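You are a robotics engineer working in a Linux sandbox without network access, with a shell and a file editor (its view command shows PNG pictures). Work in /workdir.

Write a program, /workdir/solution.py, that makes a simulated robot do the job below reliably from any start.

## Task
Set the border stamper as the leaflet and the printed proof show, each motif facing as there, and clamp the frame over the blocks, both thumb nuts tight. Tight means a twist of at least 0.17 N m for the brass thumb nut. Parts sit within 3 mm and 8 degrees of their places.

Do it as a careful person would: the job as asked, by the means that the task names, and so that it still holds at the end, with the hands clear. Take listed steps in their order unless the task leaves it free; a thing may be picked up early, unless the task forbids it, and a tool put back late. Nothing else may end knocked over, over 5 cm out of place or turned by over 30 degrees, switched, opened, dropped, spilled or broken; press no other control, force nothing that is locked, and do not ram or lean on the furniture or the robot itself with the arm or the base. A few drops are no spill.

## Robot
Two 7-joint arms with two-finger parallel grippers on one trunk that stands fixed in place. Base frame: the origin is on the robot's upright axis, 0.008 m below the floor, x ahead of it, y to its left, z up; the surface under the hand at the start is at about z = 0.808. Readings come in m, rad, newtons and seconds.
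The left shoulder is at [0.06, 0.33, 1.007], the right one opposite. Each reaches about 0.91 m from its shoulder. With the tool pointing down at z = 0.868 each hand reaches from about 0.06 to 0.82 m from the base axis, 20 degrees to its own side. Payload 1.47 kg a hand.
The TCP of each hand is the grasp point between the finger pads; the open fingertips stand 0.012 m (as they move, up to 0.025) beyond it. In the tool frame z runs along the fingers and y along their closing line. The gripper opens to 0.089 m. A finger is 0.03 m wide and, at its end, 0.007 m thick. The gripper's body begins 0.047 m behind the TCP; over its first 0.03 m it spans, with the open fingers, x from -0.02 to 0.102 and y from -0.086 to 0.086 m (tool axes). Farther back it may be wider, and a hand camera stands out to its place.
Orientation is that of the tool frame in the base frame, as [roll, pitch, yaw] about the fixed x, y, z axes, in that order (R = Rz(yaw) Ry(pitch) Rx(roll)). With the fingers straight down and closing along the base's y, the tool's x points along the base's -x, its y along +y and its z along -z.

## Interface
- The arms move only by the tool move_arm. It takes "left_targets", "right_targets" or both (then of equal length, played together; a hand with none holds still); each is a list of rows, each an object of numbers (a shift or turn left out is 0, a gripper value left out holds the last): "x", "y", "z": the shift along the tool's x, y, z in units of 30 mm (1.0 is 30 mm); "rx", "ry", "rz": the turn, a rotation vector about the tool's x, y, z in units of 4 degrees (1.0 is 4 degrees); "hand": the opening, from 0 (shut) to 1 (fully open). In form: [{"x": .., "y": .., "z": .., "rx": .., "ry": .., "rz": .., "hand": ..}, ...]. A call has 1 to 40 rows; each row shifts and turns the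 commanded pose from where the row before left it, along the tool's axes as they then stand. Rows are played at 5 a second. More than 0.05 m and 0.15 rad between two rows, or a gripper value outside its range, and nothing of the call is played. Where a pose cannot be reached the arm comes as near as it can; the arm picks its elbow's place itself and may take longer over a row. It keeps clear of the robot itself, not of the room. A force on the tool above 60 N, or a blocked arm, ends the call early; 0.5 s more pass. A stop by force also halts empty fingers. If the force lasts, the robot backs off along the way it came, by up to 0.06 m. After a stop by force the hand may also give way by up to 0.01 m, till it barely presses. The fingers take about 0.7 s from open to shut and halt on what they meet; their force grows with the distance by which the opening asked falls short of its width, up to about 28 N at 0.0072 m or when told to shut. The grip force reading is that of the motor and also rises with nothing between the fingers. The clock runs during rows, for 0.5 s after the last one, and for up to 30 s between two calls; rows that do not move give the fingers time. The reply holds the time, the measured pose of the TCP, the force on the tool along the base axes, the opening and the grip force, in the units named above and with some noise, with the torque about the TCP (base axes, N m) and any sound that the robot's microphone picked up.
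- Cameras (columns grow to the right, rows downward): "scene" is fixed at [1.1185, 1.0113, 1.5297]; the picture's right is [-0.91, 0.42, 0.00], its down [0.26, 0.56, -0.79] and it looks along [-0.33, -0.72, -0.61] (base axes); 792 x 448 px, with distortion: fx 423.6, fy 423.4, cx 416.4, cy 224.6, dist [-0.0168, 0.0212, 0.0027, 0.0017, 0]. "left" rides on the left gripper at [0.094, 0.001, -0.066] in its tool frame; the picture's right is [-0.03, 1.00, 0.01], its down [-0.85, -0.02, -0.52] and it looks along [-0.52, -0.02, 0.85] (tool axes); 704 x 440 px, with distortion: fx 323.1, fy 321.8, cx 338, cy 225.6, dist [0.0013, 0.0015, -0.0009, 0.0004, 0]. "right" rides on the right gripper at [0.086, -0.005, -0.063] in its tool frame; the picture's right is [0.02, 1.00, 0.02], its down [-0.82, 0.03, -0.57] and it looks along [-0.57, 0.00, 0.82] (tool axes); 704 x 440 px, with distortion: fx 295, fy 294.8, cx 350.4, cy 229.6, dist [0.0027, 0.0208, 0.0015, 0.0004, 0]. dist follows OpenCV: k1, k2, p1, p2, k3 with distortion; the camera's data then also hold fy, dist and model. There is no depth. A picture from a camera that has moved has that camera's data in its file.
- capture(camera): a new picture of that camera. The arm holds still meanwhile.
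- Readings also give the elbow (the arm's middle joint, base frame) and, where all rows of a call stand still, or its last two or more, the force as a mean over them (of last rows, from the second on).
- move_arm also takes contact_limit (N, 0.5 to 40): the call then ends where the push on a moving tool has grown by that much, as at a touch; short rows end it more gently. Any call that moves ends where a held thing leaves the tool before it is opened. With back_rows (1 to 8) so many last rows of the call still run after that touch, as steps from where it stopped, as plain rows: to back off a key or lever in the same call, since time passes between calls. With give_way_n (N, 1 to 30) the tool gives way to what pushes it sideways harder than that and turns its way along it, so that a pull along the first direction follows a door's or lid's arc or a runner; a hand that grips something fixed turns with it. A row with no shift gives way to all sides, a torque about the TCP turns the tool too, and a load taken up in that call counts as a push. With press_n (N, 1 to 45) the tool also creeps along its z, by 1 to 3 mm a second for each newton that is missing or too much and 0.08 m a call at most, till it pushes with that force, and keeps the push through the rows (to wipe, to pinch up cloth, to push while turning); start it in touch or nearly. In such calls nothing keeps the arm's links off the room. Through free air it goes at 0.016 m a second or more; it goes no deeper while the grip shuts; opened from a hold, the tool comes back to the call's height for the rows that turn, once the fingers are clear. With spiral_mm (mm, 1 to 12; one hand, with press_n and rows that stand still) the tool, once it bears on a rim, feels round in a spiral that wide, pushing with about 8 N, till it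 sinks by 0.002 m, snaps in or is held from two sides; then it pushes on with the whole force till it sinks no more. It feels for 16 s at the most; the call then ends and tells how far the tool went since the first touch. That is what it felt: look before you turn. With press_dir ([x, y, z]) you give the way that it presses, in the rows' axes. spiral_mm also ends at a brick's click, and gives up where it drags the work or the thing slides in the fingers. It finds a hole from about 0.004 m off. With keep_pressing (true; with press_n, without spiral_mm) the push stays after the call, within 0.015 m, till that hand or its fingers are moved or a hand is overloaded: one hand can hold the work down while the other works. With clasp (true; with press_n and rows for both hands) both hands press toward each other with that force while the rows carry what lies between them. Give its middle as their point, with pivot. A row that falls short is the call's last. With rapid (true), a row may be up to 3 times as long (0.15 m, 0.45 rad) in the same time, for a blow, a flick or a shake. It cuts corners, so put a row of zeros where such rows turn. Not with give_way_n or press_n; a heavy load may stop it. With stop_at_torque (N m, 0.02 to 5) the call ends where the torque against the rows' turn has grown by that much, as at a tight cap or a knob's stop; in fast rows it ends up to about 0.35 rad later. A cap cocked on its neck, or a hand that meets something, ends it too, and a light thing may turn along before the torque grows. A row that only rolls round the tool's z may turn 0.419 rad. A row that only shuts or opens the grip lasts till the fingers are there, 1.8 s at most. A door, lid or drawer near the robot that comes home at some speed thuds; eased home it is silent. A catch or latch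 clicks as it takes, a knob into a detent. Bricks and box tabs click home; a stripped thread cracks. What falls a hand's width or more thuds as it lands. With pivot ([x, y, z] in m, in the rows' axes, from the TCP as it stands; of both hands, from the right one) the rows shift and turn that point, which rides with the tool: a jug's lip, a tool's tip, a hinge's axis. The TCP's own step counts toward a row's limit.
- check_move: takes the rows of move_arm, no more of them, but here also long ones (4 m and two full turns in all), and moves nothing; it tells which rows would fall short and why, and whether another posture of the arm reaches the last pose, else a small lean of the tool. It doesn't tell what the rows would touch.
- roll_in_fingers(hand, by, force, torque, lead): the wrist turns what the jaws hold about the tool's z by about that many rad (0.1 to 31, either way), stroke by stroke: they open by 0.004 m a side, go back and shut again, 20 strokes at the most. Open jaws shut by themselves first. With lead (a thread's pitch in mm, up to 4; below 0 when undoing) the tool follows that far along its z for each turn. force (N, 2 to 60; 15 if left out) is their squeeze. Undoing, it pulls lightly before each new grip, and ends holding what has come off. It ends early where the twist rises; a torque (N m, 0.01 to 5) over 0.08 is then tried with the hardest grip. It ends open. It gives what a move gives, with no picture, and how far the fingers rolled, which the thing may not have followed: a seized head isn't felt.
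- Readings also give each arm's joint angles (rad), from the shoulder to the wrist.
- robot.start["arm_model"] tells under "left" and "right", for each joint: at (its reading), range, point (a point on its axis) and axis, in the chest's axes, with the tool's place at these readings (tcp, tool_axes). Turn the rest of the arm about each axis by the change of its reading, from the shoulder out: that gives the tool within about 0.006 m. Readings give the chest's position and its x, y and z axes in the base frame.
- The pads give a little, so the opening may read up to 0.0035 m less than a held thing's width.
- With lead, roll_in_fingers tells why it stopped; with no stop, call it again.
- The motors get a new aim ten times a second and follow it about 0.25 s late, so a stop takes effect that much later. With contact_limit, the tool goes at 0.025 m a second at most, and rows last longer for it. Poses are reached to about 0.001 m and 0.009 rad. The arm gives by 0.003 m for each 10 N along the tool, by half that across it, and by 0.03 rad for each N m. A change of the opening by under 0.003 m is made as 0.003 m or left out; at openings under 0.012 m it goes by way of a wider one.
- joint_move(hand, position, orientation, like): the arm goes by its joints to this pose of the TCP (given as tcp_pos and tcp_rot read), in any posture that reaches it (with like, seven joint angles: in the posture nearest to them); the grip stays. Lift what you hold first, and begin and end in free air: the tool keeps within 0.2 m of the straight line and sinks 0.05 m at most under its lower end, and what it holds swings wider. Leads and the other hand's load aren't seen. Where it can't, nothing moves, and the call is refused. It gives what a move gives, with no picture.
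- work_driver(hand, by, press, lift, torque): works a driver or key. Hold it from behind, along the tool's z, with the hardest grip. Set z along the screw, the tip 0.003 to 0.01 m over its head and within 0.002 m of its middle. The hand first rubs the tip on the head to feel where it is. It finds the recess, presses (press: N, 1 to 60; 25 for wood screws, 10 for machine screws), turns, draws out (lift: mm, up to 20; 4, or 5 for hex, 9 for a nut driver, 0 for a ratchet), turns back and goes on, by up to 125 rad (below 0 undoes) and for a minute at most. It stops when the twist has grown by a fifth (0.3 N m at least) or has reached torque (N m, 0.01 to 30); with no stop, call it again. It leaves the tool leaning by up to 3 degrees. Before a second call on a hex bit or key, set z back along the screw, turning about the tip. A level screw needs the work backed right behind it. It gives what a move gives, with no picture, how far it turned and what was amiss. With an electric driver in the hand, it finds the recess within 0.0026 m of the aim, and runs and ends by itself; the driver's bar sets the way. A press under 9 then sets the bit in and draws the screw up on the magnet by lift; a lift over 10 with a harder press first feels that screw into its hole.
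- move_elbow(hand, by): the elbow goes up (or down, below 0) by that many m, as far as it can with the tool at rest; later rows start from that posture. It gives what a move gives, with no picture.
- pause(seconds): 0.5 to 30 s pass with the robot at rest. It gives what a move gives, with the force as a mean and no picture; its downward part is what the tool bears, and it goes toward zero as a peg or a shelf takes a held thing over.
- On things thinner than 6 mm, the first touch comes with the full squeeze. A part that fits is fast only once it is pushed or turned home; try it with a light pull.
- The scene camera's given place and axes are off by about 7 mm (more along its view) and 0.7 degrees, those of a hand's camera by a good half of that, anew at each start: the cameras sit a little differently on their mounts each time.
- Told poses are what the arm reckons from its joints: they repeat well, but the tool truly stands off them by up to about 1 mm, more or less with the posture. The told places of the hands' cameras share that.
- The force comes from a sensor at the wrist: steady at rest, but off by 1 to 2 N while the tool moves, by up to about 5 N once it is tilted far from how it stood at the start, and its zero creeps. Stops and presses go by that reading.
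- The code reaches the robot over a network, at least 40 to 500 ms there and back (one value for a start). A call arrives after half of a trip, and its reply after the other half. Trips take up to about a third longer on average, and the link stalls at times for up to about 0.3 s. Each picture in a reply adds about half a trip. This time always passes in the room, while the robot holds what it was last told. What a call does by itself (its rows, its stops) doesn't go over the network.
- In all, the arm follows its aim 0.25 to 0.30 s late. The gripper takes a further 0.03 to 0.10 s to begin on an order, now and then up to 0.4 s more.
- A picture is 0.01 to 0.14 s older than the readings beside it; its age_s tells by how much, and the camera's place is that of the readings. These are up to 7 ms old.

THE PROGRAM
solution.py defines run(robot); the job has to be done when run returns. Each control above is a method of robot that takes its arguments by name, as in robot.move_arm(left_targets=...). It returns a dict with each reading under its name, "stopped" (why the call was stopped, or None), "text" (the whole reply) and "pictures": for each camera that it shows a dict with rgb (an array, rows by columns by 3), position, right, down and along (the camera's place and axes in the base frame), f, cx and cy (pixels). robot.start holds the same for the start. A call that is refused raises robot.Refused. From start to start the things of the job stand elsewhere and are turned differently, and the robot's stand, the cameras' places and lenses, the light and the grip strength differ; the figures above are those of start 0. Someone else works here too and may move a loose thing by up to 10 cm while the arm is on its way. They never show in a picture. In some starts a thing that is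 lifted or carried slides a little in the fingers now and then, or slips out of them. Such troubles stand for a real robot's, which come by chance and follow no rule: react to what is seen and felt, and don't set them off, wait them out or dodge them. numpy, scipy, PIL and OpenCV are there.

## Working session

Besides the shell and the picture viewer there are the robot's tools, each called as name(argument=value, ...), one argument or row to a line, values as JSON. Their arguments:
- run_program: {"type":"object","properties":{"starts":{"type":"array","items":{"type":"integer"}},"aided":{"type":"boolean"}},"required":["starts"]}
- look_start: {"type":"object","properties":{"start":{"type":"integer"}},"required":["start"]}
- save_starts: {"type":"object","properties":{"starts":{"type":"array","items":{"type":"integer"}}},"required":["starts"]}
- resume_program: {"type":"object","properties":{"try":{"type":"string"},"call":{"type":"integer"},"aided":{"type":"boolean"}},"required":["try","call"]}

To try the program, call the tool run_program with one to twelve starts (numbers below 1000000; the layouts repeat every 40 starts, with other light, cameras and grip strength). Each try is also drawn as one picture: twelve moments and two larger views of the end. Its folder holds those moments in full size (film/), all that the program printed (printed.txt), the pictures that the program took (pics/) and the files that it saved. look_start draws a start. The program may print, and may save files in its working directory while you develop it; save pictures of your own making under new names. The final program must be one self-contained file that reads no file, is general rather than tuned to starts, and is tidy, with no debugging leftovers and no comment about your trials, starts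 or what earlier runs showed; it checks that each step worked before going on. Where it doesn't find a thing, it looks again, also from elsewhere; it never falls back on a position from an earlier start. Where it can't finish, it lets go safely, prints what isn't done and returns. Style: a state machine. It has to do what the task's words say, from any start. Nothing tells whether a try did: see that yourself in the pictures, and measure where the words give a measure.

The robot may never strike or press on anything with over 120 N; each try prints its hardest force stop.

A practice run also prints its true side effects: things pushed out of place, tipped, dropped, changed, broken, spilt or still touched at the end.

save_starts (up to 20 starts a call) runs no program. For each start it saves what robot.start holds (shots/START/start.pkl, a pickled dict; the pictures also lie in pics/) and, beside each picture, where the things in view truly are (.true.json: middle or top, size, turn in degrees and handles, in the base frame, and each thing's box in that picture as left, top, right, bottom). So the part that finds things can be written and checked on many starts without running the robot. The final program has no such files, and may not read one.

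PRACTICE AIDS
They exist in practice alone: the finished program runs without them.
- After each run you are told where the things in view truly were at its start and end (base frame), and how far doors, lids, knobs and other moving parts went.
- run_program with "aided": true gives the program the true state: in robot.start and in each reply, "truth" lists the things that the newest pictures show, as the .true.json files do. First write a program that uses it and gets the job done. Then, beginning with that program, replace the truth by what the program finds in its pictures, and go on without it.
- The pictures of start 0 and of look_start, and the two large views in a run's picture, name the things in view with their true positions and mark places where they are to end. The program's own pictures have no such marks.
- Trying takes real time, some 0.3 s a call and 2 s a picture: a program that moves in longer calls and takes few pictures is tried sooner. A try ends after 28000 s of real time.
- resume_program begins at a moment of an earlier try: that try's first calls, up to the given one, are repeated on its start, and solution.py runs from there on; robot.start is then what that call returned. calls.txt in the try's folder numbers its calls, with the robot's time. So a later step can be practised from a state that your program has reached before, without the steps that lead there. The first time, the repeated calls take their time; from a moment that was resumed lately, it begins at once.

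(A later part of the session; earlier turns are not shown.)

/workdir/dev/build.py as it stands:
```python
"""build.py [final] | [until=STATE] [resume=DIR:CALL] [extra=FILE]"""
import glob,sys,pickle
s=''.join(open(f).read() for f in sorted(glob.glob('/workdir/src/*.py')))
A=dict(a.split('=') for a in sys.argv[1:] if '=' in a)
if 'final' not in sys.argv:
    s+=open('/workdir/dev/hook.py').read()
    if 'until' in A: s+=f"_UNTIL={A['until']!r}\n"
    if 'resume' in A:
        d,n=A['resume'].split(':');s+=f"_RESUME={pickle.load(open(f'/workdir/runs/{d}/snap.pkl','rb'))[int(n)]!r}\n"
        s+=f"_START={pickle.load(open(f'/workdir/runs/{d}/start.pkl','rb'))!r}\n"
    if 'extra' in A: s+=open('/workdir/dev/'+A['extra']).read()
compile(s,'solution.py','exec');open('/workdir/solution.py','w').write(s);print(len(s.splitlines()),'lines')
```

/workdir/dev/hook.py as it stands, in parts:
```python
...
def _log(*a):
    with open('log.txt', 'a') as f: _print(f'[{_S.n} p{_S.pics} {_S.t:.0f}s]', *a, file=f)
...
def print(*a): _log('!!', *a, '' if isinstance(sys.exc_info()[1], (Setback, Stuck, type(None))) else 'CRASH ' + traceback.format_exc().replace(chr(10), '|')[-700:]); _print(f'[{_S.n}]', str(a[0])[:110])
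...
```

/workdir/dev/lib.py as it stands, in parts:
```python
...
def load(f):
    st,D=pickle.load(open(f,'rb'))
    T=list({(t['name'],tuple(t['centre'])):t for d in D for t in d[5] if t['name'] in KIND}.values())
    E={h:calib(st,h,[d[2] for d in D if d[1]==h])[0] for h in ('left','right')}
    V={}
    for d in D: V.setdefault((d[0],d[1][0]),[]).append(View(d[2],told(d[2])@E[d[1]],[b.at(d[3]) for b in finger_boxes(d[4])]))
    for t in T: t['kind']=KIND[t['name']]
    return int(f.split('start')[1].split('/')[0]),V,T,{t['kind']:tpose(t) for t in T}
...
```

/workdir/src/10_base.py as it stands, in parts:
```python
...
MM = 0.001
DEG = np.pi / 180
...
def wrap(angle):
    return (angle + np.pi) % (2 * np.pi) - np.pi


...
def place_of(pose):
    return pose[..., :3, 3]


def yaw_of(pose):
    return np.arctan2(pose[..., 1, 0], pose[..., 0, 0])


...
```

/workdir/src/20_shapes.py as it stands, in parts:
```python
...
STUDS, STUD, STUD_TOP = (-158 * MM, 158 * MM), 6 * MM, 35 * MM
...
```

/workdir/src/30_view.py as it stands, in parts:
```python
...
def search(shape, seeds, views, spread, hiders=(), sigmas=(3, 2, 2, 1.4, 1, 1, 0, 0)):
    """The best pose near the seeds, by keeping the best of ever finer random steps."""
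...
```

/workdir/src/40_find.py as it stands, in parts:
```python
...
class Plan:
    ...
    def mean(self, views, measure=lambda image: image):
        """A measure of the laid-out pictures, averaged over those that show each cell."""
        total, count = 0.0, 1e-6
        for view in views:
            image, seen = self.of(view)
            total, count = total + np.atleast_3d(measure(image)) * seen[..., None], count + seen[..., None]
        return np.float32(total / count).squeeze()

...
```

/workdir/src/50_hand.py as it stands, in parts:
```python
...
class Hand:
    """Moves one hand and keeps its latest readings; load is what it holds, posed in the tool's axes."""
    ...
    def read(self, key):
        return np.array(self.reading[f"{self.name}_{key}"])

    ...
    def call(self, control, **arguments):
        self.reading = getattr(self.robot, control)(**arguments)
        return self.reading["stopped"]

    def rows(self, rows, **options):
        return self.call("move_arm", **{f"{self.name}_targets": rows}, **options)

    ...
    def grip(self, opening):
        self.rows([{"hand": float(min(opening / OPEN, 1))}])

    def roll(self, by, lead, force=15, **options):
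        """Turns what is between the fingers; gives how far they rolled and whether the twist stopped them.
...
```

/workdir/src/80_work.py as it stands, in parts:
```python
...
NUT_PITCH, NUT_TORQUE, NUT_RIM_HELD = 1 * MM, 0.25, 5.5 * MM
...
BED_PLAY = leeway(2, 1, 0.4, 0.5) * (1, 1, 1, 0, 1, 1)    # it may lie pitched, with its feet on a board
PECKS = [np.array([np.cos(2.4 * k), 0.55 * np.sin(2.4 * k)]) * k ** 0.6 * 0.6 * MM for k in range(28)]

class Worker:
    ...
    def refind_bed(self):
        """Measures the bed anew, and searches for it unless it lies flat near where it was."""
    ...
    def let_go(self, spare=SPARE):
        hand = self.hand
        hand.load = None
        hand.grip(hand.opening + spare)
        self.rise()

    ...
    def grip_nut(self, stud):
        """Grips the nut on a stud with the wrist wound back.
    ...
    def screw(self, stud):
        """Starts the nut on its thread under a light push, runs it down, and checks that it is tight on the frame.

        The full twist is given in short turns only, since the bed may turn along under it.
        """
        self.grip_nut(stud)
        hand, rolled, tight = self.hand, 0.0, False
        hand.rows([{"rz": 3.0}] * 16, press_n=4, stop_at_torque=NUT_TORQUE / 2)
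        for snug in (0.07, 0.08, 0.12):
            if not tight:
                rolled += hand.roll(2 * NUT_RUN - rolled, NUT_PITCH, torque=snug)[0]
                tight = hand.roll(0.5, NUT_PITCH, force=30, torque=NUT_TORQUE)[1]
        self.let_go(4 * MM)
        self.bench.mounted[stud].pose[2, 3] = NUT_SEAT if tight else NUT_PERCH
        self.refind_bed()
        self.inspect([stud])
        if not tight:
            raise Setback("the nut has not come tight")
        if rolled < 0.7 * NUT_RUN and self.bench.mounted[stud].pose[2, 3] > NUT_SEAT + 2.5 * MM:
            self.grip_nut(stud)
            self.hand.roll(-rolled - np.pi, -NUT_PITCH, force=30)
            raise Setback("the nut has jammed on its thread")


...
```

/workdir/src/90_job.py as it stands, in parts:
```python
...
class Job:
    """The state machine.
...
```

resume_program(
  try="053_start87",
  call=396,
  aided=true,
)

```text
start 87: the program ran to its end; ended at 1455 s after 61 calls; force stops 0; side effects: none; picture: runs/057_start87/film.png
truly, at the start (base frame, m): stamper bed middle [0.798, 0.126, 0.82], turned -138.0 degrees; green leaf block middle [0.331, -0.108, 0.814], turned 30.0 degrees; blue flower block middle [0.526, -0.161, 0.822], turned -10.0 degrees; green leaf block middle [0.382, -0.024, 0.814], turned 174.0 degrees; yellow diamond block middle [0.653, -0.048, 0.822], turned 0.0 degrees; red heart block middle [0.584, -0.011, 0.822], turned -150.0 degrees; yellow diamond block middle [0.578, -0.093, 0.822], turned -170.0 degrees; green leaf block middle [0.534, -0.052, 0.822], turned -24.0 degrees; blue flower block middle [0.416, -0.197, 0.814], turned -156.0 degrees; green leaf block middle [0.477, 0.067, 0.814], turned -135.0 degrees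; clamp frame middle [0.708, 0.201, 0.822], turned -131.0 degrees; brass thumb nut middle [0.357, -0.169, 0.81], turned 104.0 degrees; brass thumb nut middle [0.381, -0.277, 0.81], turned -170.0 degrees; filling cup middle [0.47, -0.37, 0.85], turned 76.0 degrees; trigger middle [0.575, -0.438, 0.952], turned to -0.0 degrees (shut 0.0, open 17.0); block board middle [0.524, -0.062, 0.806], turned -134.0 degrees
truly, at the end (base frame, m): stamper bed middle [0.533, -0.046, 0.826], turned -165.0 degrees; green leaf block middle [0.592, -0.03, 0.83], turned -165.0 degrees; blue flower block middle [0.447, -0.07, 0.83], turned 15.0 degrees; green leaf block middle [0.418, -0.078, 0.83], turned -165.0 degrees; yellow diamond block middle [0.505, -0.054, 0.83], turned 15.0 degrees; red heart block middle [0.534, -0.046, 0.83], turned -165.0 degrees; yellow diamond block middle [0.563, -0.038, 0.83], turned -165.0 degrees; green leaf block middle [0.476, -0.062, 0.83], turned 15.0 degrees; blue flower block middle [0.621, -0.022, 0.83], turned 106.0 degrees; green leaf block middle [0.649, -0.014, 0.83], turned 15.0 degrees; clamp frame middle [0.533, -0.046, 0.828], turned -165.0 degrees; brass thumb nut middle [0.686, -0.004, 0.84], turned 177.0 degrees; brass thumb nut middle [0.381, -0.088, 0.84], turned 135.0 degrees; block board middle [0.525, -0.062, 0.806], turned -134.0 degrees; filling cup middle [0.47, -0.37, 0.85], turned 76.0 degrees; wooden clapper middle [0.613, -0.358, 0.824], turned -38.0 degrees
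truly, parts that move: trigger turns from 0 (shut) to 17 (open) degrees: -0 at the start, -0 to -0 on the way, -0 at the end; spray button slides from 0 (shut) to 5 (open) mm: -0 at the start, -0 to -0 on the way, -0 at the end
```

```bash
cd /workdir && grep -a "TORQUE\|NOTE" runs/057*/log.txt | cut -c1-400
```

```text
[28 p0 1402s] TORQUE -1:0.230 -2:0.210 -3:0.220 -4:0.170 -4:0.190 -6:0.170 -8:0.200 -10:0.140 -12:0.140 -14:0.090 -16:0.100 -18:0.190 -20:0.210 -22:0.270 -23:0.240 -25:0.290 -28:0.330 -30:0.290 -32:0.290 -34:0.270
[59 p0 1452s] TORQUE -1:0.080 -1:0.110 -3:0.210 -3:0.210 -4:0.300 -5:0.310 -7:0.320 -9:0.270 -11:0.380 -13:0.270 -15:0.440 -18:0.230 -19:0.390 -21:0.340 -23:0.320 -25:0.320 -27:0.340 -29:0.280 -32:0.270 -33:0.280
```

```bash
cd /workdir/dev && cat > t.py <<'E'
import pickle
L=pickle.load(open('/workdir/runs/053_start87/looks.pkl','rb'))
for l in L:
    if l['n']>300:
        print(l['n'],[(t['name'][:7],[round(x*1e3,1) for x in t['centre']],t['yaw']) for t in l['truth'] if 'nut' in t['name'] or 'bed' in t['name']])
print([t for t in L[-1]['truth'] if 'nut' in t['name']])
E
timeout 60 python t.py; grep -a "roll" ../runs/053_start8[0135]/log.txt | grep -av None | cut -c1-110
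```

```text
302 [('stamper', [526.0, -33.0, 826.0], -156.0), ('brass t', [339.0, -197.0, 810.0], -24.0), ('brass t', [381.0, -277.0, 810.0], -170.0)]
305 [('stamper', [526.0, -33.0, 826.0], -156.0), ('brass t', [339.0, -197.0, 810.0], -24.0), ('brass t', [381.0, -277.0, 810.0], -170.0)]
308 [('stamper', [526.0, -33.0, 826.0], -156.0), ('brass t', [339.0, -197.0, 810.0], -24.0), ('brass t', [381.0, -277.0, 810.0], -170.0)]
315 [('stamper', [526.0, -33.0, 826.0], -156.0), ('brass t', [670.0, 32.0, 863.0], -162.0), ('brass t', [381.0, -277.0, 810.0], -170.0)]
335 [('stamper', [527.0, -30.0, 826.0], -157.0), ('brass t', [673.0, 32.0, 840.0], -168.0), ('brass t', [381.0, -277.0, 810.0], -170.0)]
338 [('stamper', [527.0, -30.0, 826.0], -157.0), ('brass t', [673.0, 32.0, 840.0], -168.0), ('brass t', [381.0, -277.0, 810.0], -170.0)]
341 [('stamper', [527.0, -30.0, 826.0], -157.0), ('brass t', [673.0, 32.0, 840.0], -168.0), ('brass t', [381.0, -277.0, 810.0], -170.0)]
344 [('stamper', [527.0, -30.0, 826.0], -157.0), ('brass t', [673.0, 32.0, 840.0], -168.0), ('brass t', [381.0, -277.0, 810.0], -170.0)]
347 [('stamper', [527.0, -30.0, 826.0], -157.0), ('brass t', [673.0, 32.0, 840.0], -168.0), ('brass t', [381.0, -277.0, 810.0], -170.0)]
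350 [('stamper', [527.0, -30.0, 826.0], -157.0), ('brass t', [673.0, 32.0, 840.0], -168.0), ('brass t', [381.0, -277.0, 810.0], -170.0)]
353 [('stamper', [527.0, -30.0, 826.0], -157.0), ('brass t', [673.0, 32.0, 840.0], -168.0), ('brass t', [381.0, -277.0, 810.0], -170.0)]
360 [('stamper', [527.0, -30.0, 826.0], -157.0), ('brass t', [673.0, 32.0, 840.0], -168.0), ('brass t', [381.0, -91.0, 864.0], 156.0)]
380 [('stamper', [528.0, -33.0, 826.0], -159.0), ('brass t', [676.0, 24.0, 840.0], -170.0), ('brass t', [381.0, -89.0, 840.0], 145.0)]
383 [('stamper', [528.0, -33.0, 826.0], -159.0), ('brass t', [676.0, 24.0, 840.0], -170.0), ('brass t', [381.0, -89.0, 840.0], 145.0)]
386 [('stamper', [528.0, -33.0, 826.0], -159.0), ('brass t', [676.0, 24.0, 840.0], -170.0), ('brass t', [381.0, -89.0, 840.0], 145.0)]
389 [('stamper', [528.0, -33.0, 826.0], -159.0), ('brass t', [676.0, 24.0, 840.0], -170.0), ('brass t', [381.0, -89.0, 840.0], 145.0)]
392 [('stamper', [528.0, -33.0, 826.0], -159.0), ('brass t', [676.0, 24.0, 840.0], -170.0), ('brass t', [381.0, -89.0, 840.0], 145.0)]
396 [('stamper', [528.0, -33.0, 826.0], -159.0), ('brass t', [676.0, 24.0, 840.0], -170.0), ('brass t', [381.0, -89.0, 840.0], 145.0)]
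400 [('stamper', [528.0, -33.0, 826.0], -159.0), ('brass t', [676.0, 24.0, 840.0], -170.0), ('brass t', [381.0, -89.0, 840.0], 145.0)]
417 [('stamper', [801.0, 125.0, 820.0], -138.0), ('brass t', [919.0, 230.0, 834.0], -149.0), ('brass t', [683.0, 20.0, 834.0], 166.0)]
421 [('stamper', [801.0, 125.0, 820.0], -138.0), ('brass t', [919.0, 230.0, 834.0], -149.0), ('brass t', [683.0, 20.0, 834.0], 166.0)]
424 [('stamper', [801.0, 125.0, 820.0], -138.0), ('brass t', [919.0, 230.0, 834.0], -149.0), ('brass t', [683.0, 20.0, 834.0], 166.0)]
[{'name': 'brass thumb nut', 'centre': [0.919, 0.23, 0.834], 'size': [0.026, 0.026, 0.015], 'yaw': -149.0, 'tilt': 0, 'foot_top_z': [0.826, 0.841]}, {'name': 'brass thumb nut', 'centre': [0.683, 0.02, 0.834], 'size': [0.026, 0.026, 0.015], 'yaw': 166.0, 'tilt': 0, 'foot_top_z': [0.826, 0.841]}]
../runs/053_start80/log.txt:[351 p61 1081s]   roll the twist at the wrist rose to the torque asked for 3.979 z
../runs/053_start80/log.txt:[352 p61 1094s]   roll the twist at the wrist rose to the torque asked for 0.035 z
../runs/053_start80/log.txt:[396 p69 1331s]   roll the twist at the wrist rose to the torque asked for 4.224 z
../runs/053_start80/log.txt:[397 p69 1344s]   roll the twist at the wrist rose to the torque asked for 0.017 z
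../runs/053_start81/log.txt:[411 p77 1207s]   roll the twist at the wrist rose to the torque asked for 4.573 z
../runs/053_start81/log.txt:[412 p77 1220s]   roll the twist at the wrist rose to the torque asked for 0.157 z
../runs/053_start81/log.txt:[456 p85 1462s]   roll the twist at the wrist rose to the torque asked for 4.154 z
../runs/053_start81/log.txt:[457 p85 1474s]   roll the twist at the wrist rose to the torque asked for 0.157 z
../runs/053_start83/log.txt:[413 p78 1126s]   roll the twist at the wrist rose to the torque asked for 3.962 z
../runs/053_start83/log.txt:[414 p78 1138s]   roll the twist at the wrist rose to the torque asked for 0.175 z
../runs/053_start83/log.txt:[495 p93 1455s]   roll the twist at the wrist rose to the torque asked for 4.59 z 
../runs/053_start83/log.txt:[496 p93 1467s]   roll the twist at the wrist rose to the torque asked for 0.175 z
../runs/053_start85/log.txt:[372 p71 1026s]   roll the twist at the wrist rose to the torque asked for 4.154 z
../runs/053_start85/log.txt:[374 p71 1038s]   roll the twist at the wrist rose to the torque asked for 0.017 z
../runs/053_start85/log.txt:[455 p86 1334s]   roll the twist at the wrist rose to the torque asked for 4.328 z
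../runs/053_start85/log.txt:[457 p86 1347s]   roll the twist at the wrist rose to the torque asked for 0.017 z
```

```bash
cd /workdir/dev && cat > t.py <<'E'
import pickle,glob,re
for d in sorted(glob.glob('/workdir/runs/049*')+glob.glob('/workdir/runs/050*')+glob.glob('/workdir/runs/053*')):
    L=pickle.load(open(d+'/looks.pkl','rb'))
    lines=open(d+'/log.txt',errors='ignore').read().split('\n')
    out=[]
    for i,l in enumerate(lines):
        if 'TIGHTEN_NUT cpu' in l:
            n0=int(l[1:].split()[0]); rolls=[]; n1=n0
            for m in lines[i+1:]:
                if ' cpu ' in m: break
                g=re.search(r'roll (None|the twist.*asked for) ([-\d.]+)',m)
                if g and float(g[2])<9.9: rolls.append(('' if g[1]=='None' else '*')+g[2][:4]); n1=int(m[1:].split()[0])
            yaw=lambda l:[t['yaw'] for t in l['truth'] if t['name']=='stamper bed']
            a=[yaw(x) for x in L if x['n']<=n0 and yaw(x)][-1]; b=[yaw(x) for x in L if x['n']>n1 and yaw(x)][:1]
            out.append(f"{rolls} bed {b and (b[0][0]-a[0]+180)%360-180}")
    print(d[-11:],*out)
E
timeout 100 python t.py
```

```text
049_start41 ['*4.13', '*0.01'] bed 0.0
049_start42
049_start43 ['*4.15', '*0.01'] bed 0.0 ['*4.24', '*0.01'] bed 0.0
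049_start46 ['*4.17', '*0.01'] bed 0.0 ['*3.77', '*0.01'] bed 0.0
049_start50 ['*3.96', '*0.15'] bed 0.0 ['*3.97', '*0.01'] bed 0.0
049_start51 ['*4.15', '*0.01'] bed 0.0 ['*4.04', '*0.15'] bed -1.0
049_start56 ['*3.80', '*0.01'] bed -1.0 ['*4.24', '*0.01'] bed 0.0
049_start57 ['*4.13', '*0.01'] bed 0.0 ['*4.04', '*0.15'] bed -1.0
050_start42 ['*3.99', '*0.17'] bed 0.0 ['*4.41', '*0.01'] bed 0.0
050_start59 ['*3.99', '*0.01'] bed 0.0 ['*4.34', '*0.15'] bed -1.0
050_start60 [] bed 0.0 [] bed 0.0 ['*3.97', '*0.01'] bed 0.0
050_start61 [] bed 0.0 ['*4.18', '*0.01'] bed 0.0
050_start62 ['*4.01', '*0.01'] bed 0.0 ['*4.36', '*0.17'] bed -1.0
050_start63 ['*4.01', '*0.01'] bed 0.0 ['*4.25', '*0.01'] bed -1.0
050_start66 ['*4.32'] bed -3.0 ['*0.01', '*0.01'] bed 0.0 ['*4.20', '*0.01'] bed 0.0
050_start67 ['*4.01', '*0.01'] bed 0.0 ['*4.24', '*0.01'] bed -1.0
053_start60 ['*3.97', '*0.01'] bed 0.0 ['*4.24', '*0.01'] bed 0.0
053_start61 ['*4.15', '*0.01'] bed 0.0 ['*3.61', '*0.17'] bed 0.0
053_start80 ['*3.97', '*0.03'] bed 1.0 ['*4.22', '*0.01'] bed 0.0
053_start81 ['*4.57', '*0.15'] bed 0.0 ['*4.15', '*0.15'] bed 0.0
053_start83 ['*3.96', '*0.17'] bed 0.0 ['*4.59', '*0.17'] bed -1.0
053_start85 ['*4.15', '*0.01'] bed 0.0 ['*4.32', '*0.01'] bed 0.0
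053_start87 ['*4.13', '*0.01'] bed -1.0 ['*3.57', '*0.01'] bed -2.0
053_start88 ['*3.99', '*0.01'] bed -1.0 ['*3.78', '*0.01'] bed 0.0
```

```bash
cd /workdir && cat > dev/x4.py <<'E'
def _experiment(j):
    w = j.worker
    for stud in STUDS:
        w.grip_nut(stud)
        h = w.hand
        _log('extra', h.roll(0.25, NUT_PITCH, force=30, torque=0.35))
        h.grip(0); h.call('pause', seconds=1); t0 = h.read('wrist_torque')[2]; y0 = yaw_of(h.pose); out = []
        for k in range(14):
            h.rows([{'rz': -0.25 if k < 8 else -1.5}, {}, {}])
            out.append('%.0f:%.3f' % (wrap(yaw_of(h.pose) - y0) / DEG, h.read('wrist_torque')[2] - t0))
        _log('TORQUE', t0, *out)
        w.let_go()
        w.refind_bed()
E
python dev/build.py resume=053_start87:396 extra=x4.py
```

```text
2386 lines
```

resume_program(
  try="053_start87",
  call=396,
  aided=true,
)

```text
start 87: the program ran to its end; ended at 1512 s after 68 calls; force stops 0; side effects: bs nut0 was turned back after it was tightened; picture: runs/058_start87/film.png
truly, at the start (base frame, m): stamper bed middle [0.798, 0.126, 0.82], turned -138.0 degrees; green leaf block middle [0.331, -0.108, 0.814], turned 30.0 degrees; blue flower block middle [0.526, -0.161, 0.822], turned -10.0 degrees; green leaf block middle [0.382, -0.024, 0.814], turned 174.0 degrees; yellow diamond block middle [0.653, -0.048, 0.822], turned 0.0 degrees; red heart block middle [0.584, -0.011, 0.822], turned -150.0 degrees; yellow diamond block middle [0.578, -0.093, 0.822], turned -170.0 degrees; green leaf block middle [0.534, -0.052, 0.822], turned -24.0 degrees; blue flower block middle [0.416, -0.197, 0.814], turned -156.0 degrees; green leaf block middle [0.477, 0.067, 0.814], turned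 -135.0 degrees; clamp frame middle [0.708, 0.201, 0.822], turned -131.0 degrees; brass thumb nut middle [0.357, -0.169, 0.81], turned 104.0 degrees; brass thumb nut middle [0.381, -0.277, 0.81], turned -170.0 degrees; filling cup middle [0.47, -0.37, 0.85], turned 76.0 degrees; trigger middle [0.575, -0.438, 0.952], turned to -0.0 degrees (shut 0.0, open 17.0); block board middle [0.524, -0.062, 0.806], turned -134.0 degrees
truly, at the end (base frame, m): stamper bed middle [0.531, -0.04, 0.826], turned -163.0 degrees; green leaf block middle [0.589, -0.022, 0.83], turned -163.0 degrees; blue flower block middle [0.446, -0.067, 0.83], turned 17.0 degrees; green leaf block middle [0.417, -0.076, 0.83], turned -163.0 degrees; yellow diamond block middle [0.503, -0.048, 0.83], turned 17.0 degrees; red heart block middle [0.532, -0.04, 0.83], turned -163.0 degrees; yellow diamond block middle [0.56, -0.03, 0.83], turned -163.0 degrees; green leaf block middle [0.474, -0.058, 0.83], turned 17.0 degrees; blue flower block middle [0.617, -0.013, 0.83], turned 108.0 degrees; green leaf block middle [0.646, -0.004, 0.83], turned 17.0 degrees; clamp frame middle [0.531, -0.04, 0.828], turned -163.0 degrees; brass thumb nut middle [0.682, 0.007, 0.84], turned -131.0 degrees; brass thumb nut middle [0.38, -0.087, 0.84], turned -177.0 degrees; block board middle [0.525, -0.061, 0.806], turned -134.0 degrees; proof board middle [0.689, 0.217, 0.81], turned -131.0 degrees; trigger middle [0.575, -0.438, 0.952], turned to -0.0 degrees (shut 0.0, open 17.0)
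truly, parts that move: trigger turns from 0 (shut) to 17 (open) degrees: -0 at the start, -0 to -0 on the way, -0 at the end; spray button slides from 0 (shut) to 5 (open) mm: -0 at the start, -0 to -0 on the way, -0 at the end
```

```bash
cd /workdir && grep -a "TORQUE\|NOTE\|extra\|  bed" runs/058*/log.txt | cut -c1-400
```

```text
[7 p0 1378s] extra (0.244, False)
[23 p0 1401s] TORQUE -0.06 1:-0.070 2:-0.060 3:-0.100 4:-0.030 5:-0.100 6:0.060 7:0.040 8:-0.020 14:0.120 20:0.050 26:0.060 32:0.050 38:0.060 44:0.060
[35 p3 1422s]   bed True (305.7 -62.3 6.0 y-21.0 t0.0) 0.75 err[ 0.7  2.4 -0.5] y-0.1 t0
[41 p3 1470s] extra (0.017, True)
[57 p3 1493s] TORQUE 0.02 1:-0.260 1:-0.210 2:-0.210 3:-0.260 4:-0.190 5:-0.290 6:-0.160 7:-0.170 14:-0.100 20:0.040 26:-0.050 32:-0.020 38:-0.020 44:0.010
[68 p6 1511s]   bed True (308.7 -54.8 6.0 y-24.6 t0.0) 0.76 err[ 0.4  1.8 -0.5] y0.3 t0
```

```bash
cd /workdir && cat > dev/x4.py <<'E'
def _experiment(j):
    w = j.worker
    def tq(h, n=3):
        v = []
        for _ in range(n):
            h.call('pause', seconds=0.5); v.append(-h.read('wrist_torque')[2])
        return np.array(v)
    def yaws(h):
        _S.capture(camera=h.name)
        N = [t for t in _S.truth if 'nut' in t['name']]; B = [t for t in _S.truth if t['name'] == 'stamper bed']
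        if not N or not B: return np.zeros(2)
        n = min(N, key=lambda t: np.linalg.norm(t['centre'] - place_of(h.pose)))
        return np.array([n['yaw'] - B[0]['yaw'], B[0]['yaw']])
    for stud in STUDS:
        w.grip_nut(stud)
        h = w.hand
        h.grip(0.034); z = tq(h, 6); _log('T zero', h.name, z.tolist(), yaws(h)); z = z.mean(); a0 = yaws(h)
        h.grip(0); y0 = yaw_of(h.pose)
        for k in range(28):
            if k: h.rows([{'rz': 0.75 if k < 19 else -0.75}])
            _log('T %.0f' % (wrap(yaw_of(h.pose) - y0) / DEG), ' '.join('%.2f' % x for x in tq(h) - z), 'nut,bed', (yaws(h) - a0 + 180) % 360 - 180, 'w %.1f' % (h.opening * 1e3), h.read('contact_force'))
        w.let_go()
        w.refind_bed()
E
python dev/build.py resume=053_start87:396 extra=x4.py; grep -a "RETURN_BED" runs/053*/log.txt
```

```text
2396 lines
runs/053_start60/log.txt:[443 p77 1371s] RETURN_BED cpu 251
runs/053_start61/log.txt:[517 p79 1664s] RETURN_BED cpu 270
runs/053_start80/log.txt:[418 p75 1386s] RETURN_BED cpu 264
runs/053_start81/log.txt:[477 p91 1517s] RETURN_BED cpu 320
runs/053_start83/log.txt:[517 p99 1505s] RETURN_BED cpu 387
runs/053_start85/log.txt:[477 p92 1383s] RETURN_BED cpu 348
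runs/053_start87/log.txt:[396 p72 1354s] RETURN_BED cpu 236
runs/053_start88/log.txt:[466 p85 1455s] RETURN_BED cpu 286
```

resume_program(
  try="053_start87",
  call=396,
  aided=true,
)

```text
start 87: the program ran to its end; ended at 1762 s after 336 calls; force stops 0; side effects: bs nut0 was turned back after it was tightened; picture: runs/059_start87/film.png
truly, at the start (base frame, m): stamper bed middle [0.798, 0.126, 0.82], turned -138.0 degrees; green leaf block middle [0.331, -0.108, 0.814], turned 30.0 degrees; blue flower block middle [0.526, -0.161, 0.822], turned -10.0 degrees; green leaf block middle [0.382, -0.024, 0.814], turned 174.0 degrees; yellow diamond block middle [0.653, -0.048, 0.822], turned 0.0 degrees; red heart block middle [0.584, -0.011, 0.822], turned -150.0 degrees; yellow diamond block middle [0.578, -0.093, 0.822], turned -170.0 degrees; green leaf block middle [0.534, -0.052, 0.822], turned -24.0 degrees; blue flower block middle [0.416, -0.197, 0.814], turned -156.0 degrees; green leaf block middle [0.477, 0.067, 0.814], turned -135.0 degrees; clamp frame middle [0.708, 0.201, 0.822], turned -131.0 degrees; brass thumb nut middle [0.357, -0.169, 0.81], turned 104.0 degrees; brass thumb nut middle [0.381, -0.277, 0.81], turned -170.0 degrees; filling cup middle [0.47, -0.37, 0.85], turned 76.0 degrees; trigger middle [0.575, -0.438, 0.952], turned to -0.0 degrees (shut 0.0, open 17.0); block board middle [0.524, -0.062, 0.806], turned -134.0 degrees
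truly, at the end (base frame, m): stamper bed middle [0.533, -0.054, 0.826], turned -164.0 degrees; green leaf block middle [0.591, -0.038, 0.83], turned -164.0 degrees; blue flower block middle [0.446, -0.079, 0.83], turned 16.0 degrees; green leaf block middle [0.418, -0.088, 0.83], turned -164.0 degrees; yellow diamond block middle [0.504, -0.062, 0.83], turned 16.0 degrees; red heart block middle [0.533, -0.054, 0.83], turned -164.0 degrees; yellow diamond block middle [0.562, -0.046, 0.83], turned -164.0 degrees; green leaf block middle [0.475, -0.071, 0.83], turned 16.0 degrees; blue flower block middle [0.619, -0.03, 0.83], turned 106.0 degrees; green leaf block middle [0.648, -0.021, 0.83], turned 16.0 degrees; clamp frame middle [0.532, -0.054, 0.828], turned -164.0 degrees; brass thumb nut middle [0.685, -0.011, 0.84], turned -161.0 degrees; brass thumb nut middle [0.381, -0.098, 0.84], turned 150.0 degrees; block board middle [0.525, -0.062, 0.806], turned -134.0 degrees; proof board middle [0.689, 0.217, 0.81], turned -131.0 degrees; trigger middle [0.575, -0.438, 0.952], turned to -0.0 degrees (shut 0.0, open 17.0)
truly, parts that move: trigger turns from 0 (shut) to 17 (open) degrees: -0 at the start, -0 to -0 on the way, -0 at the end; spray button slides from 0 (shut) to 5 (open) mm: -0 at the start, -0 to -0 on the way, -0 at the end
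```

```bash
cd /workdir && grep -a "\] T \|NOTE" runs/059*/log.txt | cut -d']' -f2- | cut -c1-200
```

```text
 T zero left [-0.02, -0.02, -0.02, -0.02, -0.02, -0.02] [ -11. -159.]
 T 0 0.01 0.00 0.00 nut,bed [0. 0.] w 26.0 [0.8 0.1 0.8]
 T -2 -0.17 -0.11 -0.09 nut,bed [-1.  0.] w 26.0 [1.5 0.  0.5]
 T -6 -0.12 -0.09 -0.07 nut,bed [-2.  0.] w 26.0 [ 1.3 -0.2  0.6]
 T -9 -0.12 -0.07 -0.06 nut,bed [-2.  0.] w 25.6 [1.4 0.3 0.6]
 T -12 -0.09 -0.08 -0.07 nut,bed [-2.  0.] w 25.6 [ 1.  -0.7  0.6]
 T -15 -0.06 -0.04 -0.02 nut,bed [-2.  0.] w 25.2 [1.1 0.4 0.9]
 T -17 -0.15 -0.09 -0.09 nut,bed [-3.  0.] w 25.2 [ 1.5 -0.1  0.6]
 T -20 -0.19 -0.14 -0.11 nut,bed [-3. -1.] w 25.2 [ 1.3 -0.4  0.3]
 T -23 -0.21 -0.16 -0.12 nut,bed [-5. -1.] w 25.2 [1.8 0.  0.7]
 T -26 -0.22 -0.24 -0.17 nut,bed [-7. -1.] w 25.2 [ 1.1 -0.2  0.6]
 T -29 -0.26 -0.17 -0.14 nut,bed [-8. -1.] w 25.6 [ 1.4 -0.9  0.6]
 T -32 -0.22 -0.16 -0.13 nut,bed [-9. -1.] w 25.6 [ 2.7 -0.2  1. ]
 T -35 -0.22 -0.17 -0.14 nut,bed [-9. -2.] w 26.0 [ 0.2 -1.4  0.4]
 T -38 -0.19 -0.15 -0.12 nut,bed [-9. -2.] w 26.0 [1.4 0.  0.3]
 T -41 -0.18 -0.13 -0.12 nut,bed [-9. -2.] w 26.0 [ 2.4 -0.2  0.8]
 T -45 -0.14 -0.12 -0.12 nut,bed [-9. -2.] w 26.0 [ 1.5 -0.6  0.9]
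 T -47 -0.16 -0.13 -0.11 nut,bed [-10.  -2.] w 26.0 [2.1 0.3 0. ]
 T -51 -0.12 -0.11 -0.10 nut,bed [-10.  -2.] w 25.6 [ 0.9 -0.1  0.6]
 T -54 -0.05 -0.02 0.01 nut,bed [-10.  -2.] w 25.2 [ 0.7 -0.6  0.9]
 T -51 0.13 0.09 0.09 nut,bed [-9.  0.] w 25.6 [2.  1.5 0.4]
 T -49 0.25 0.15 0.12 nut,bed [-8.  2.] w 25.6 [-0.5  0.   0.5]
 T -46 0.19 0.12 0.10 nut,bed [-5.  2.] w 25.6 [0.6 0.8 0.3]
 T -43 0.17 0.10 0.09 nut,bed [-2.  2.] w 25.6 [0.9 0.5 0.7]
 T -39 0.12 0.09 0.07 nut,bed [1. 2.] w 25.6 [1.2 0.6 0.3]
 T -36 0.11 0.08 0.07 nut,bed [5. 1.] w 25.6 [0.7 0.5 0.6]
 T -33 0.08 0.06 0.04 nut,bed [8. 1.] w 25.2 [1.  0.2 0.6]
 T -30 0.07 0.06 0.05 nut,bed [11.  1.] w 25.2 [1.1 0.7 0.9]
 T -27 0.03 0.03 0.05 nut,bed [14.  1.] w 25.2 [0.7 0.6 1. ]
 T zero left [-0.01, -0.01, -0.01, -0.01, -0.01, -0.01] [ 305. -158.]
 T 0 -0.01 0.01 -0.05 nut,bed [0. 0.] w 25.2 [1.2 0.4 0.8]
 T -2 -0.23 -0.15 -0.08 nut,bed [0. 0.] w 25.2 [1.3 1.  0.5]
 T -5 -0.22 -0.16 -0.12 nut,bed [-1.  0.] w 25.2 [0.8 0.8 0.6]
 T -8 -0.26 -0.21 -0.16 nut,bed [-2. -2.] w 25.2 [2.4 2.  0.3]
 T -11 -0.20 -0.15 -0.12 nut,bed [-2. -4.] w 25.2 [1.1 0.4 0.3]
 T -14 -0.18 -0.15 -0.14 nut,bed [-3. -6.] w 25.2 [2.2 1.8 0.6]
 T -17 -0.18 -0.15 -0.12 nut,bed [-4. -8.] w 25.6 [1.2 0.5 0.9]
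 T -20 -0.19 -0.15 -0.13 nut,bed [ -4. -10.] w 25.6 [0.9 0.6 0.2]
 T -23 -0.20 -0.16 -0.15 nut,bed [ -5. -12.] w 25.6 [0.5 2.4 1.1]
 T -26 -0.24 -0.18 -0.15 nut,bed [ -5. -12.] w 25.6 [0.  3.  1.4]
 T -29 -0.23 -0.19 -0.16 nut,bed [ -6. -12.] w 26.0 [-0.1  2.8  1.1]
 T -32 -0.18 -0.15 -0.13 nut,bed [ -6. -12.] w 26.0 [0.5 2.8 1.4]
 T -35 -0.17 -0.14 -0.13 nut,bed [ -5. -13.] w 26.0 [0.9 0.2 0.9]
 T -38 -0.19 -0.15 -0.14 nut,bed [ -5. -13.] w 26.0 [0.9 2.5 0.8]
 T -41 -0.13 -0.11 -0.10 nut,bed [ -6. -13.] w 26.0 [1.1 0.3 0.4]
 T -45 -0.13 -0.12 -0.11 nut,bed [ -6. -13.] w 25.6 [0.9 2.4 1.5]
 T -48 -0.01 -0.02 0.00 nut,bed [ -6. -13.] w 25.2 [-0.5  1.5  1. ]
 T -50 -0.16 -0.11 -0.13 nut,bed [ -6. -13.] w 25.2 [2.  0.8 0.8]
 T -53 -0.23 -0.16 -0.15 nut,bed [ -7. -13.] w 25.2 [1.8 0.9 0.5]
 T -52 0.16 0.11 0.08 nut,bed [ -6. -13.] w 25.2 [ 0.5 -1.7  0.5]
 T -48 0.18 0.12 0.08 nut,bed [ -6. -12.] w 25.2 [ 1.4 -1.2  0.5]
 T -45 0.12 0.10 0.07 nut,bed [ -5. -10.] w 25.2 [ 1.  -0.9  0.8]
 T -42 0.12 0.10 0.08 nut,bed [-5. -8.] w 25.2 [ 1.5 -0.2  0.7]
 T -39 0.18 0.12 0.08 nut,bed [-4. -6.] w 25.2 [ 0.6 -1.   1. ]
 T -37 0.17 0.10 0.08 nut,bed [-1. -6.] w 25.2 [ 1.3 -0.3  0.9]
 T -34 0.14 0.10 0.07 nut,bed [ 2. -6.] w 25.2 [1.5 0.  1.1]
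 T -30 0.11 0.07 0.06 nut,bed [ 6. -6.] w 25.2 [ 1.8 -0.2  0.6]
 T -27 0.09 0.05 0.05 nut,bed [ 9. -6.] w 25.2 [ 0.8 -0.3  1.2]
```

```bash
cd /workdir && cp -r src src_bak8 && python - <<'E'
p='src/80_work.py'; s=open(p).read()
a='''                tight = hand.roll(0.5, NUT_PITCH, force=30, torque=NUT_TORQUE)[1]
        self.let_go(4 * MM)
'''
b='''                tight = hand.roll(0.5, NUT_PITCH, force=30, torque=NUT_TORQUE)[1]
        hand.grip(0)
        hand.rows([{"rz": 0.75}] * 6, stop_at_torque=1.4 * NUT_TORQUE)    # a last nip, as far as the pads hold
        self.let_go()
'''
assert a in s; s=s.replace(a,b)
s=s.replace("* 0.6 * MM for k in range(28)]","* 0.6 * MM for k in range(36)]")
open(p,'w').write(s)
E
grep -n "SPARE" src/70_plan.py | head -3
cat > dev/x5.py <<'E'
def _yaws(h):
    _S.capture(camera=h.name)
    N = [t for t in _S.truth if 'nut' in t['name']]; B = [t for t in _S.truth if t['name'] == 'stamper bed']
    if not N or not B: return np.zeros(2)
    n = min(N, key=lambda t: np.linalg.norm(t['centre'] - place_of(h.pose)))
    return np.array([n['yaw'] - B[0]['yaw'], B[0]['yaw']])
_rows = Hand.rows
def _nip(h, rows, **k):
    if k.get('stop_at_torque', 0) < 0.3: return _rows(h, rows, **k)
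    a0 = _yaws(h); y0 = yaw_of(h.pose); w0 = h.opening; r = _rows(h, rows, **k)
    _log('NIP', bool(r), 'hand %.0f' % (wrap(yaw_of(h.pose) - y0) / DEG), 'nut,bed', (_yaws(h) - a0 + 180) % 360 - 180, 'T', h.read('wrist_torque')[2], w0, h.opening)
    return r
Hand.rows = _nip
_ret = Job.return_bed
def _tested(j):
    w = j.worker
    for stud in STUDS if not hasattr(j, 'tested') else ():
        w.grip_nut(stud); h = w.hand
        h.grip(0.034); h.call('pause', seconds=0.5); z = h.read('wrist_torque')[2]; h.grip(0); a0 = _yaws(h); out = []
        for k in range(7):
            r = h.rows([{'rz': -0.5}] * (3 if k < 2 else 2), stop_at_torque=0.2)
            out.append('%.0f:%s%.2f' % (((_yaws(h) - a0 + 180) % 360 - 180)[0], '*' * bool(r), z - h.read('wrist_torque')[2]))
        _log('LOOSEN', *out); w.let_go(); w.refind_bed()
    j.tested = 1
    return _ret(j)
Job.return_bed = _tested
E
python dev/build.py extra=x5.py
```

```text
4:SPARE = 12 * MM
132:            boxes = placed(hand_boxes(grasps[index].width + SPARE), pose @ grips[index])
167:        tips = poses[:, None] @ np.array([one.pose @ shift(z=fingertip(one.width + SPARE)) for one in grasps])
2399 lines
```

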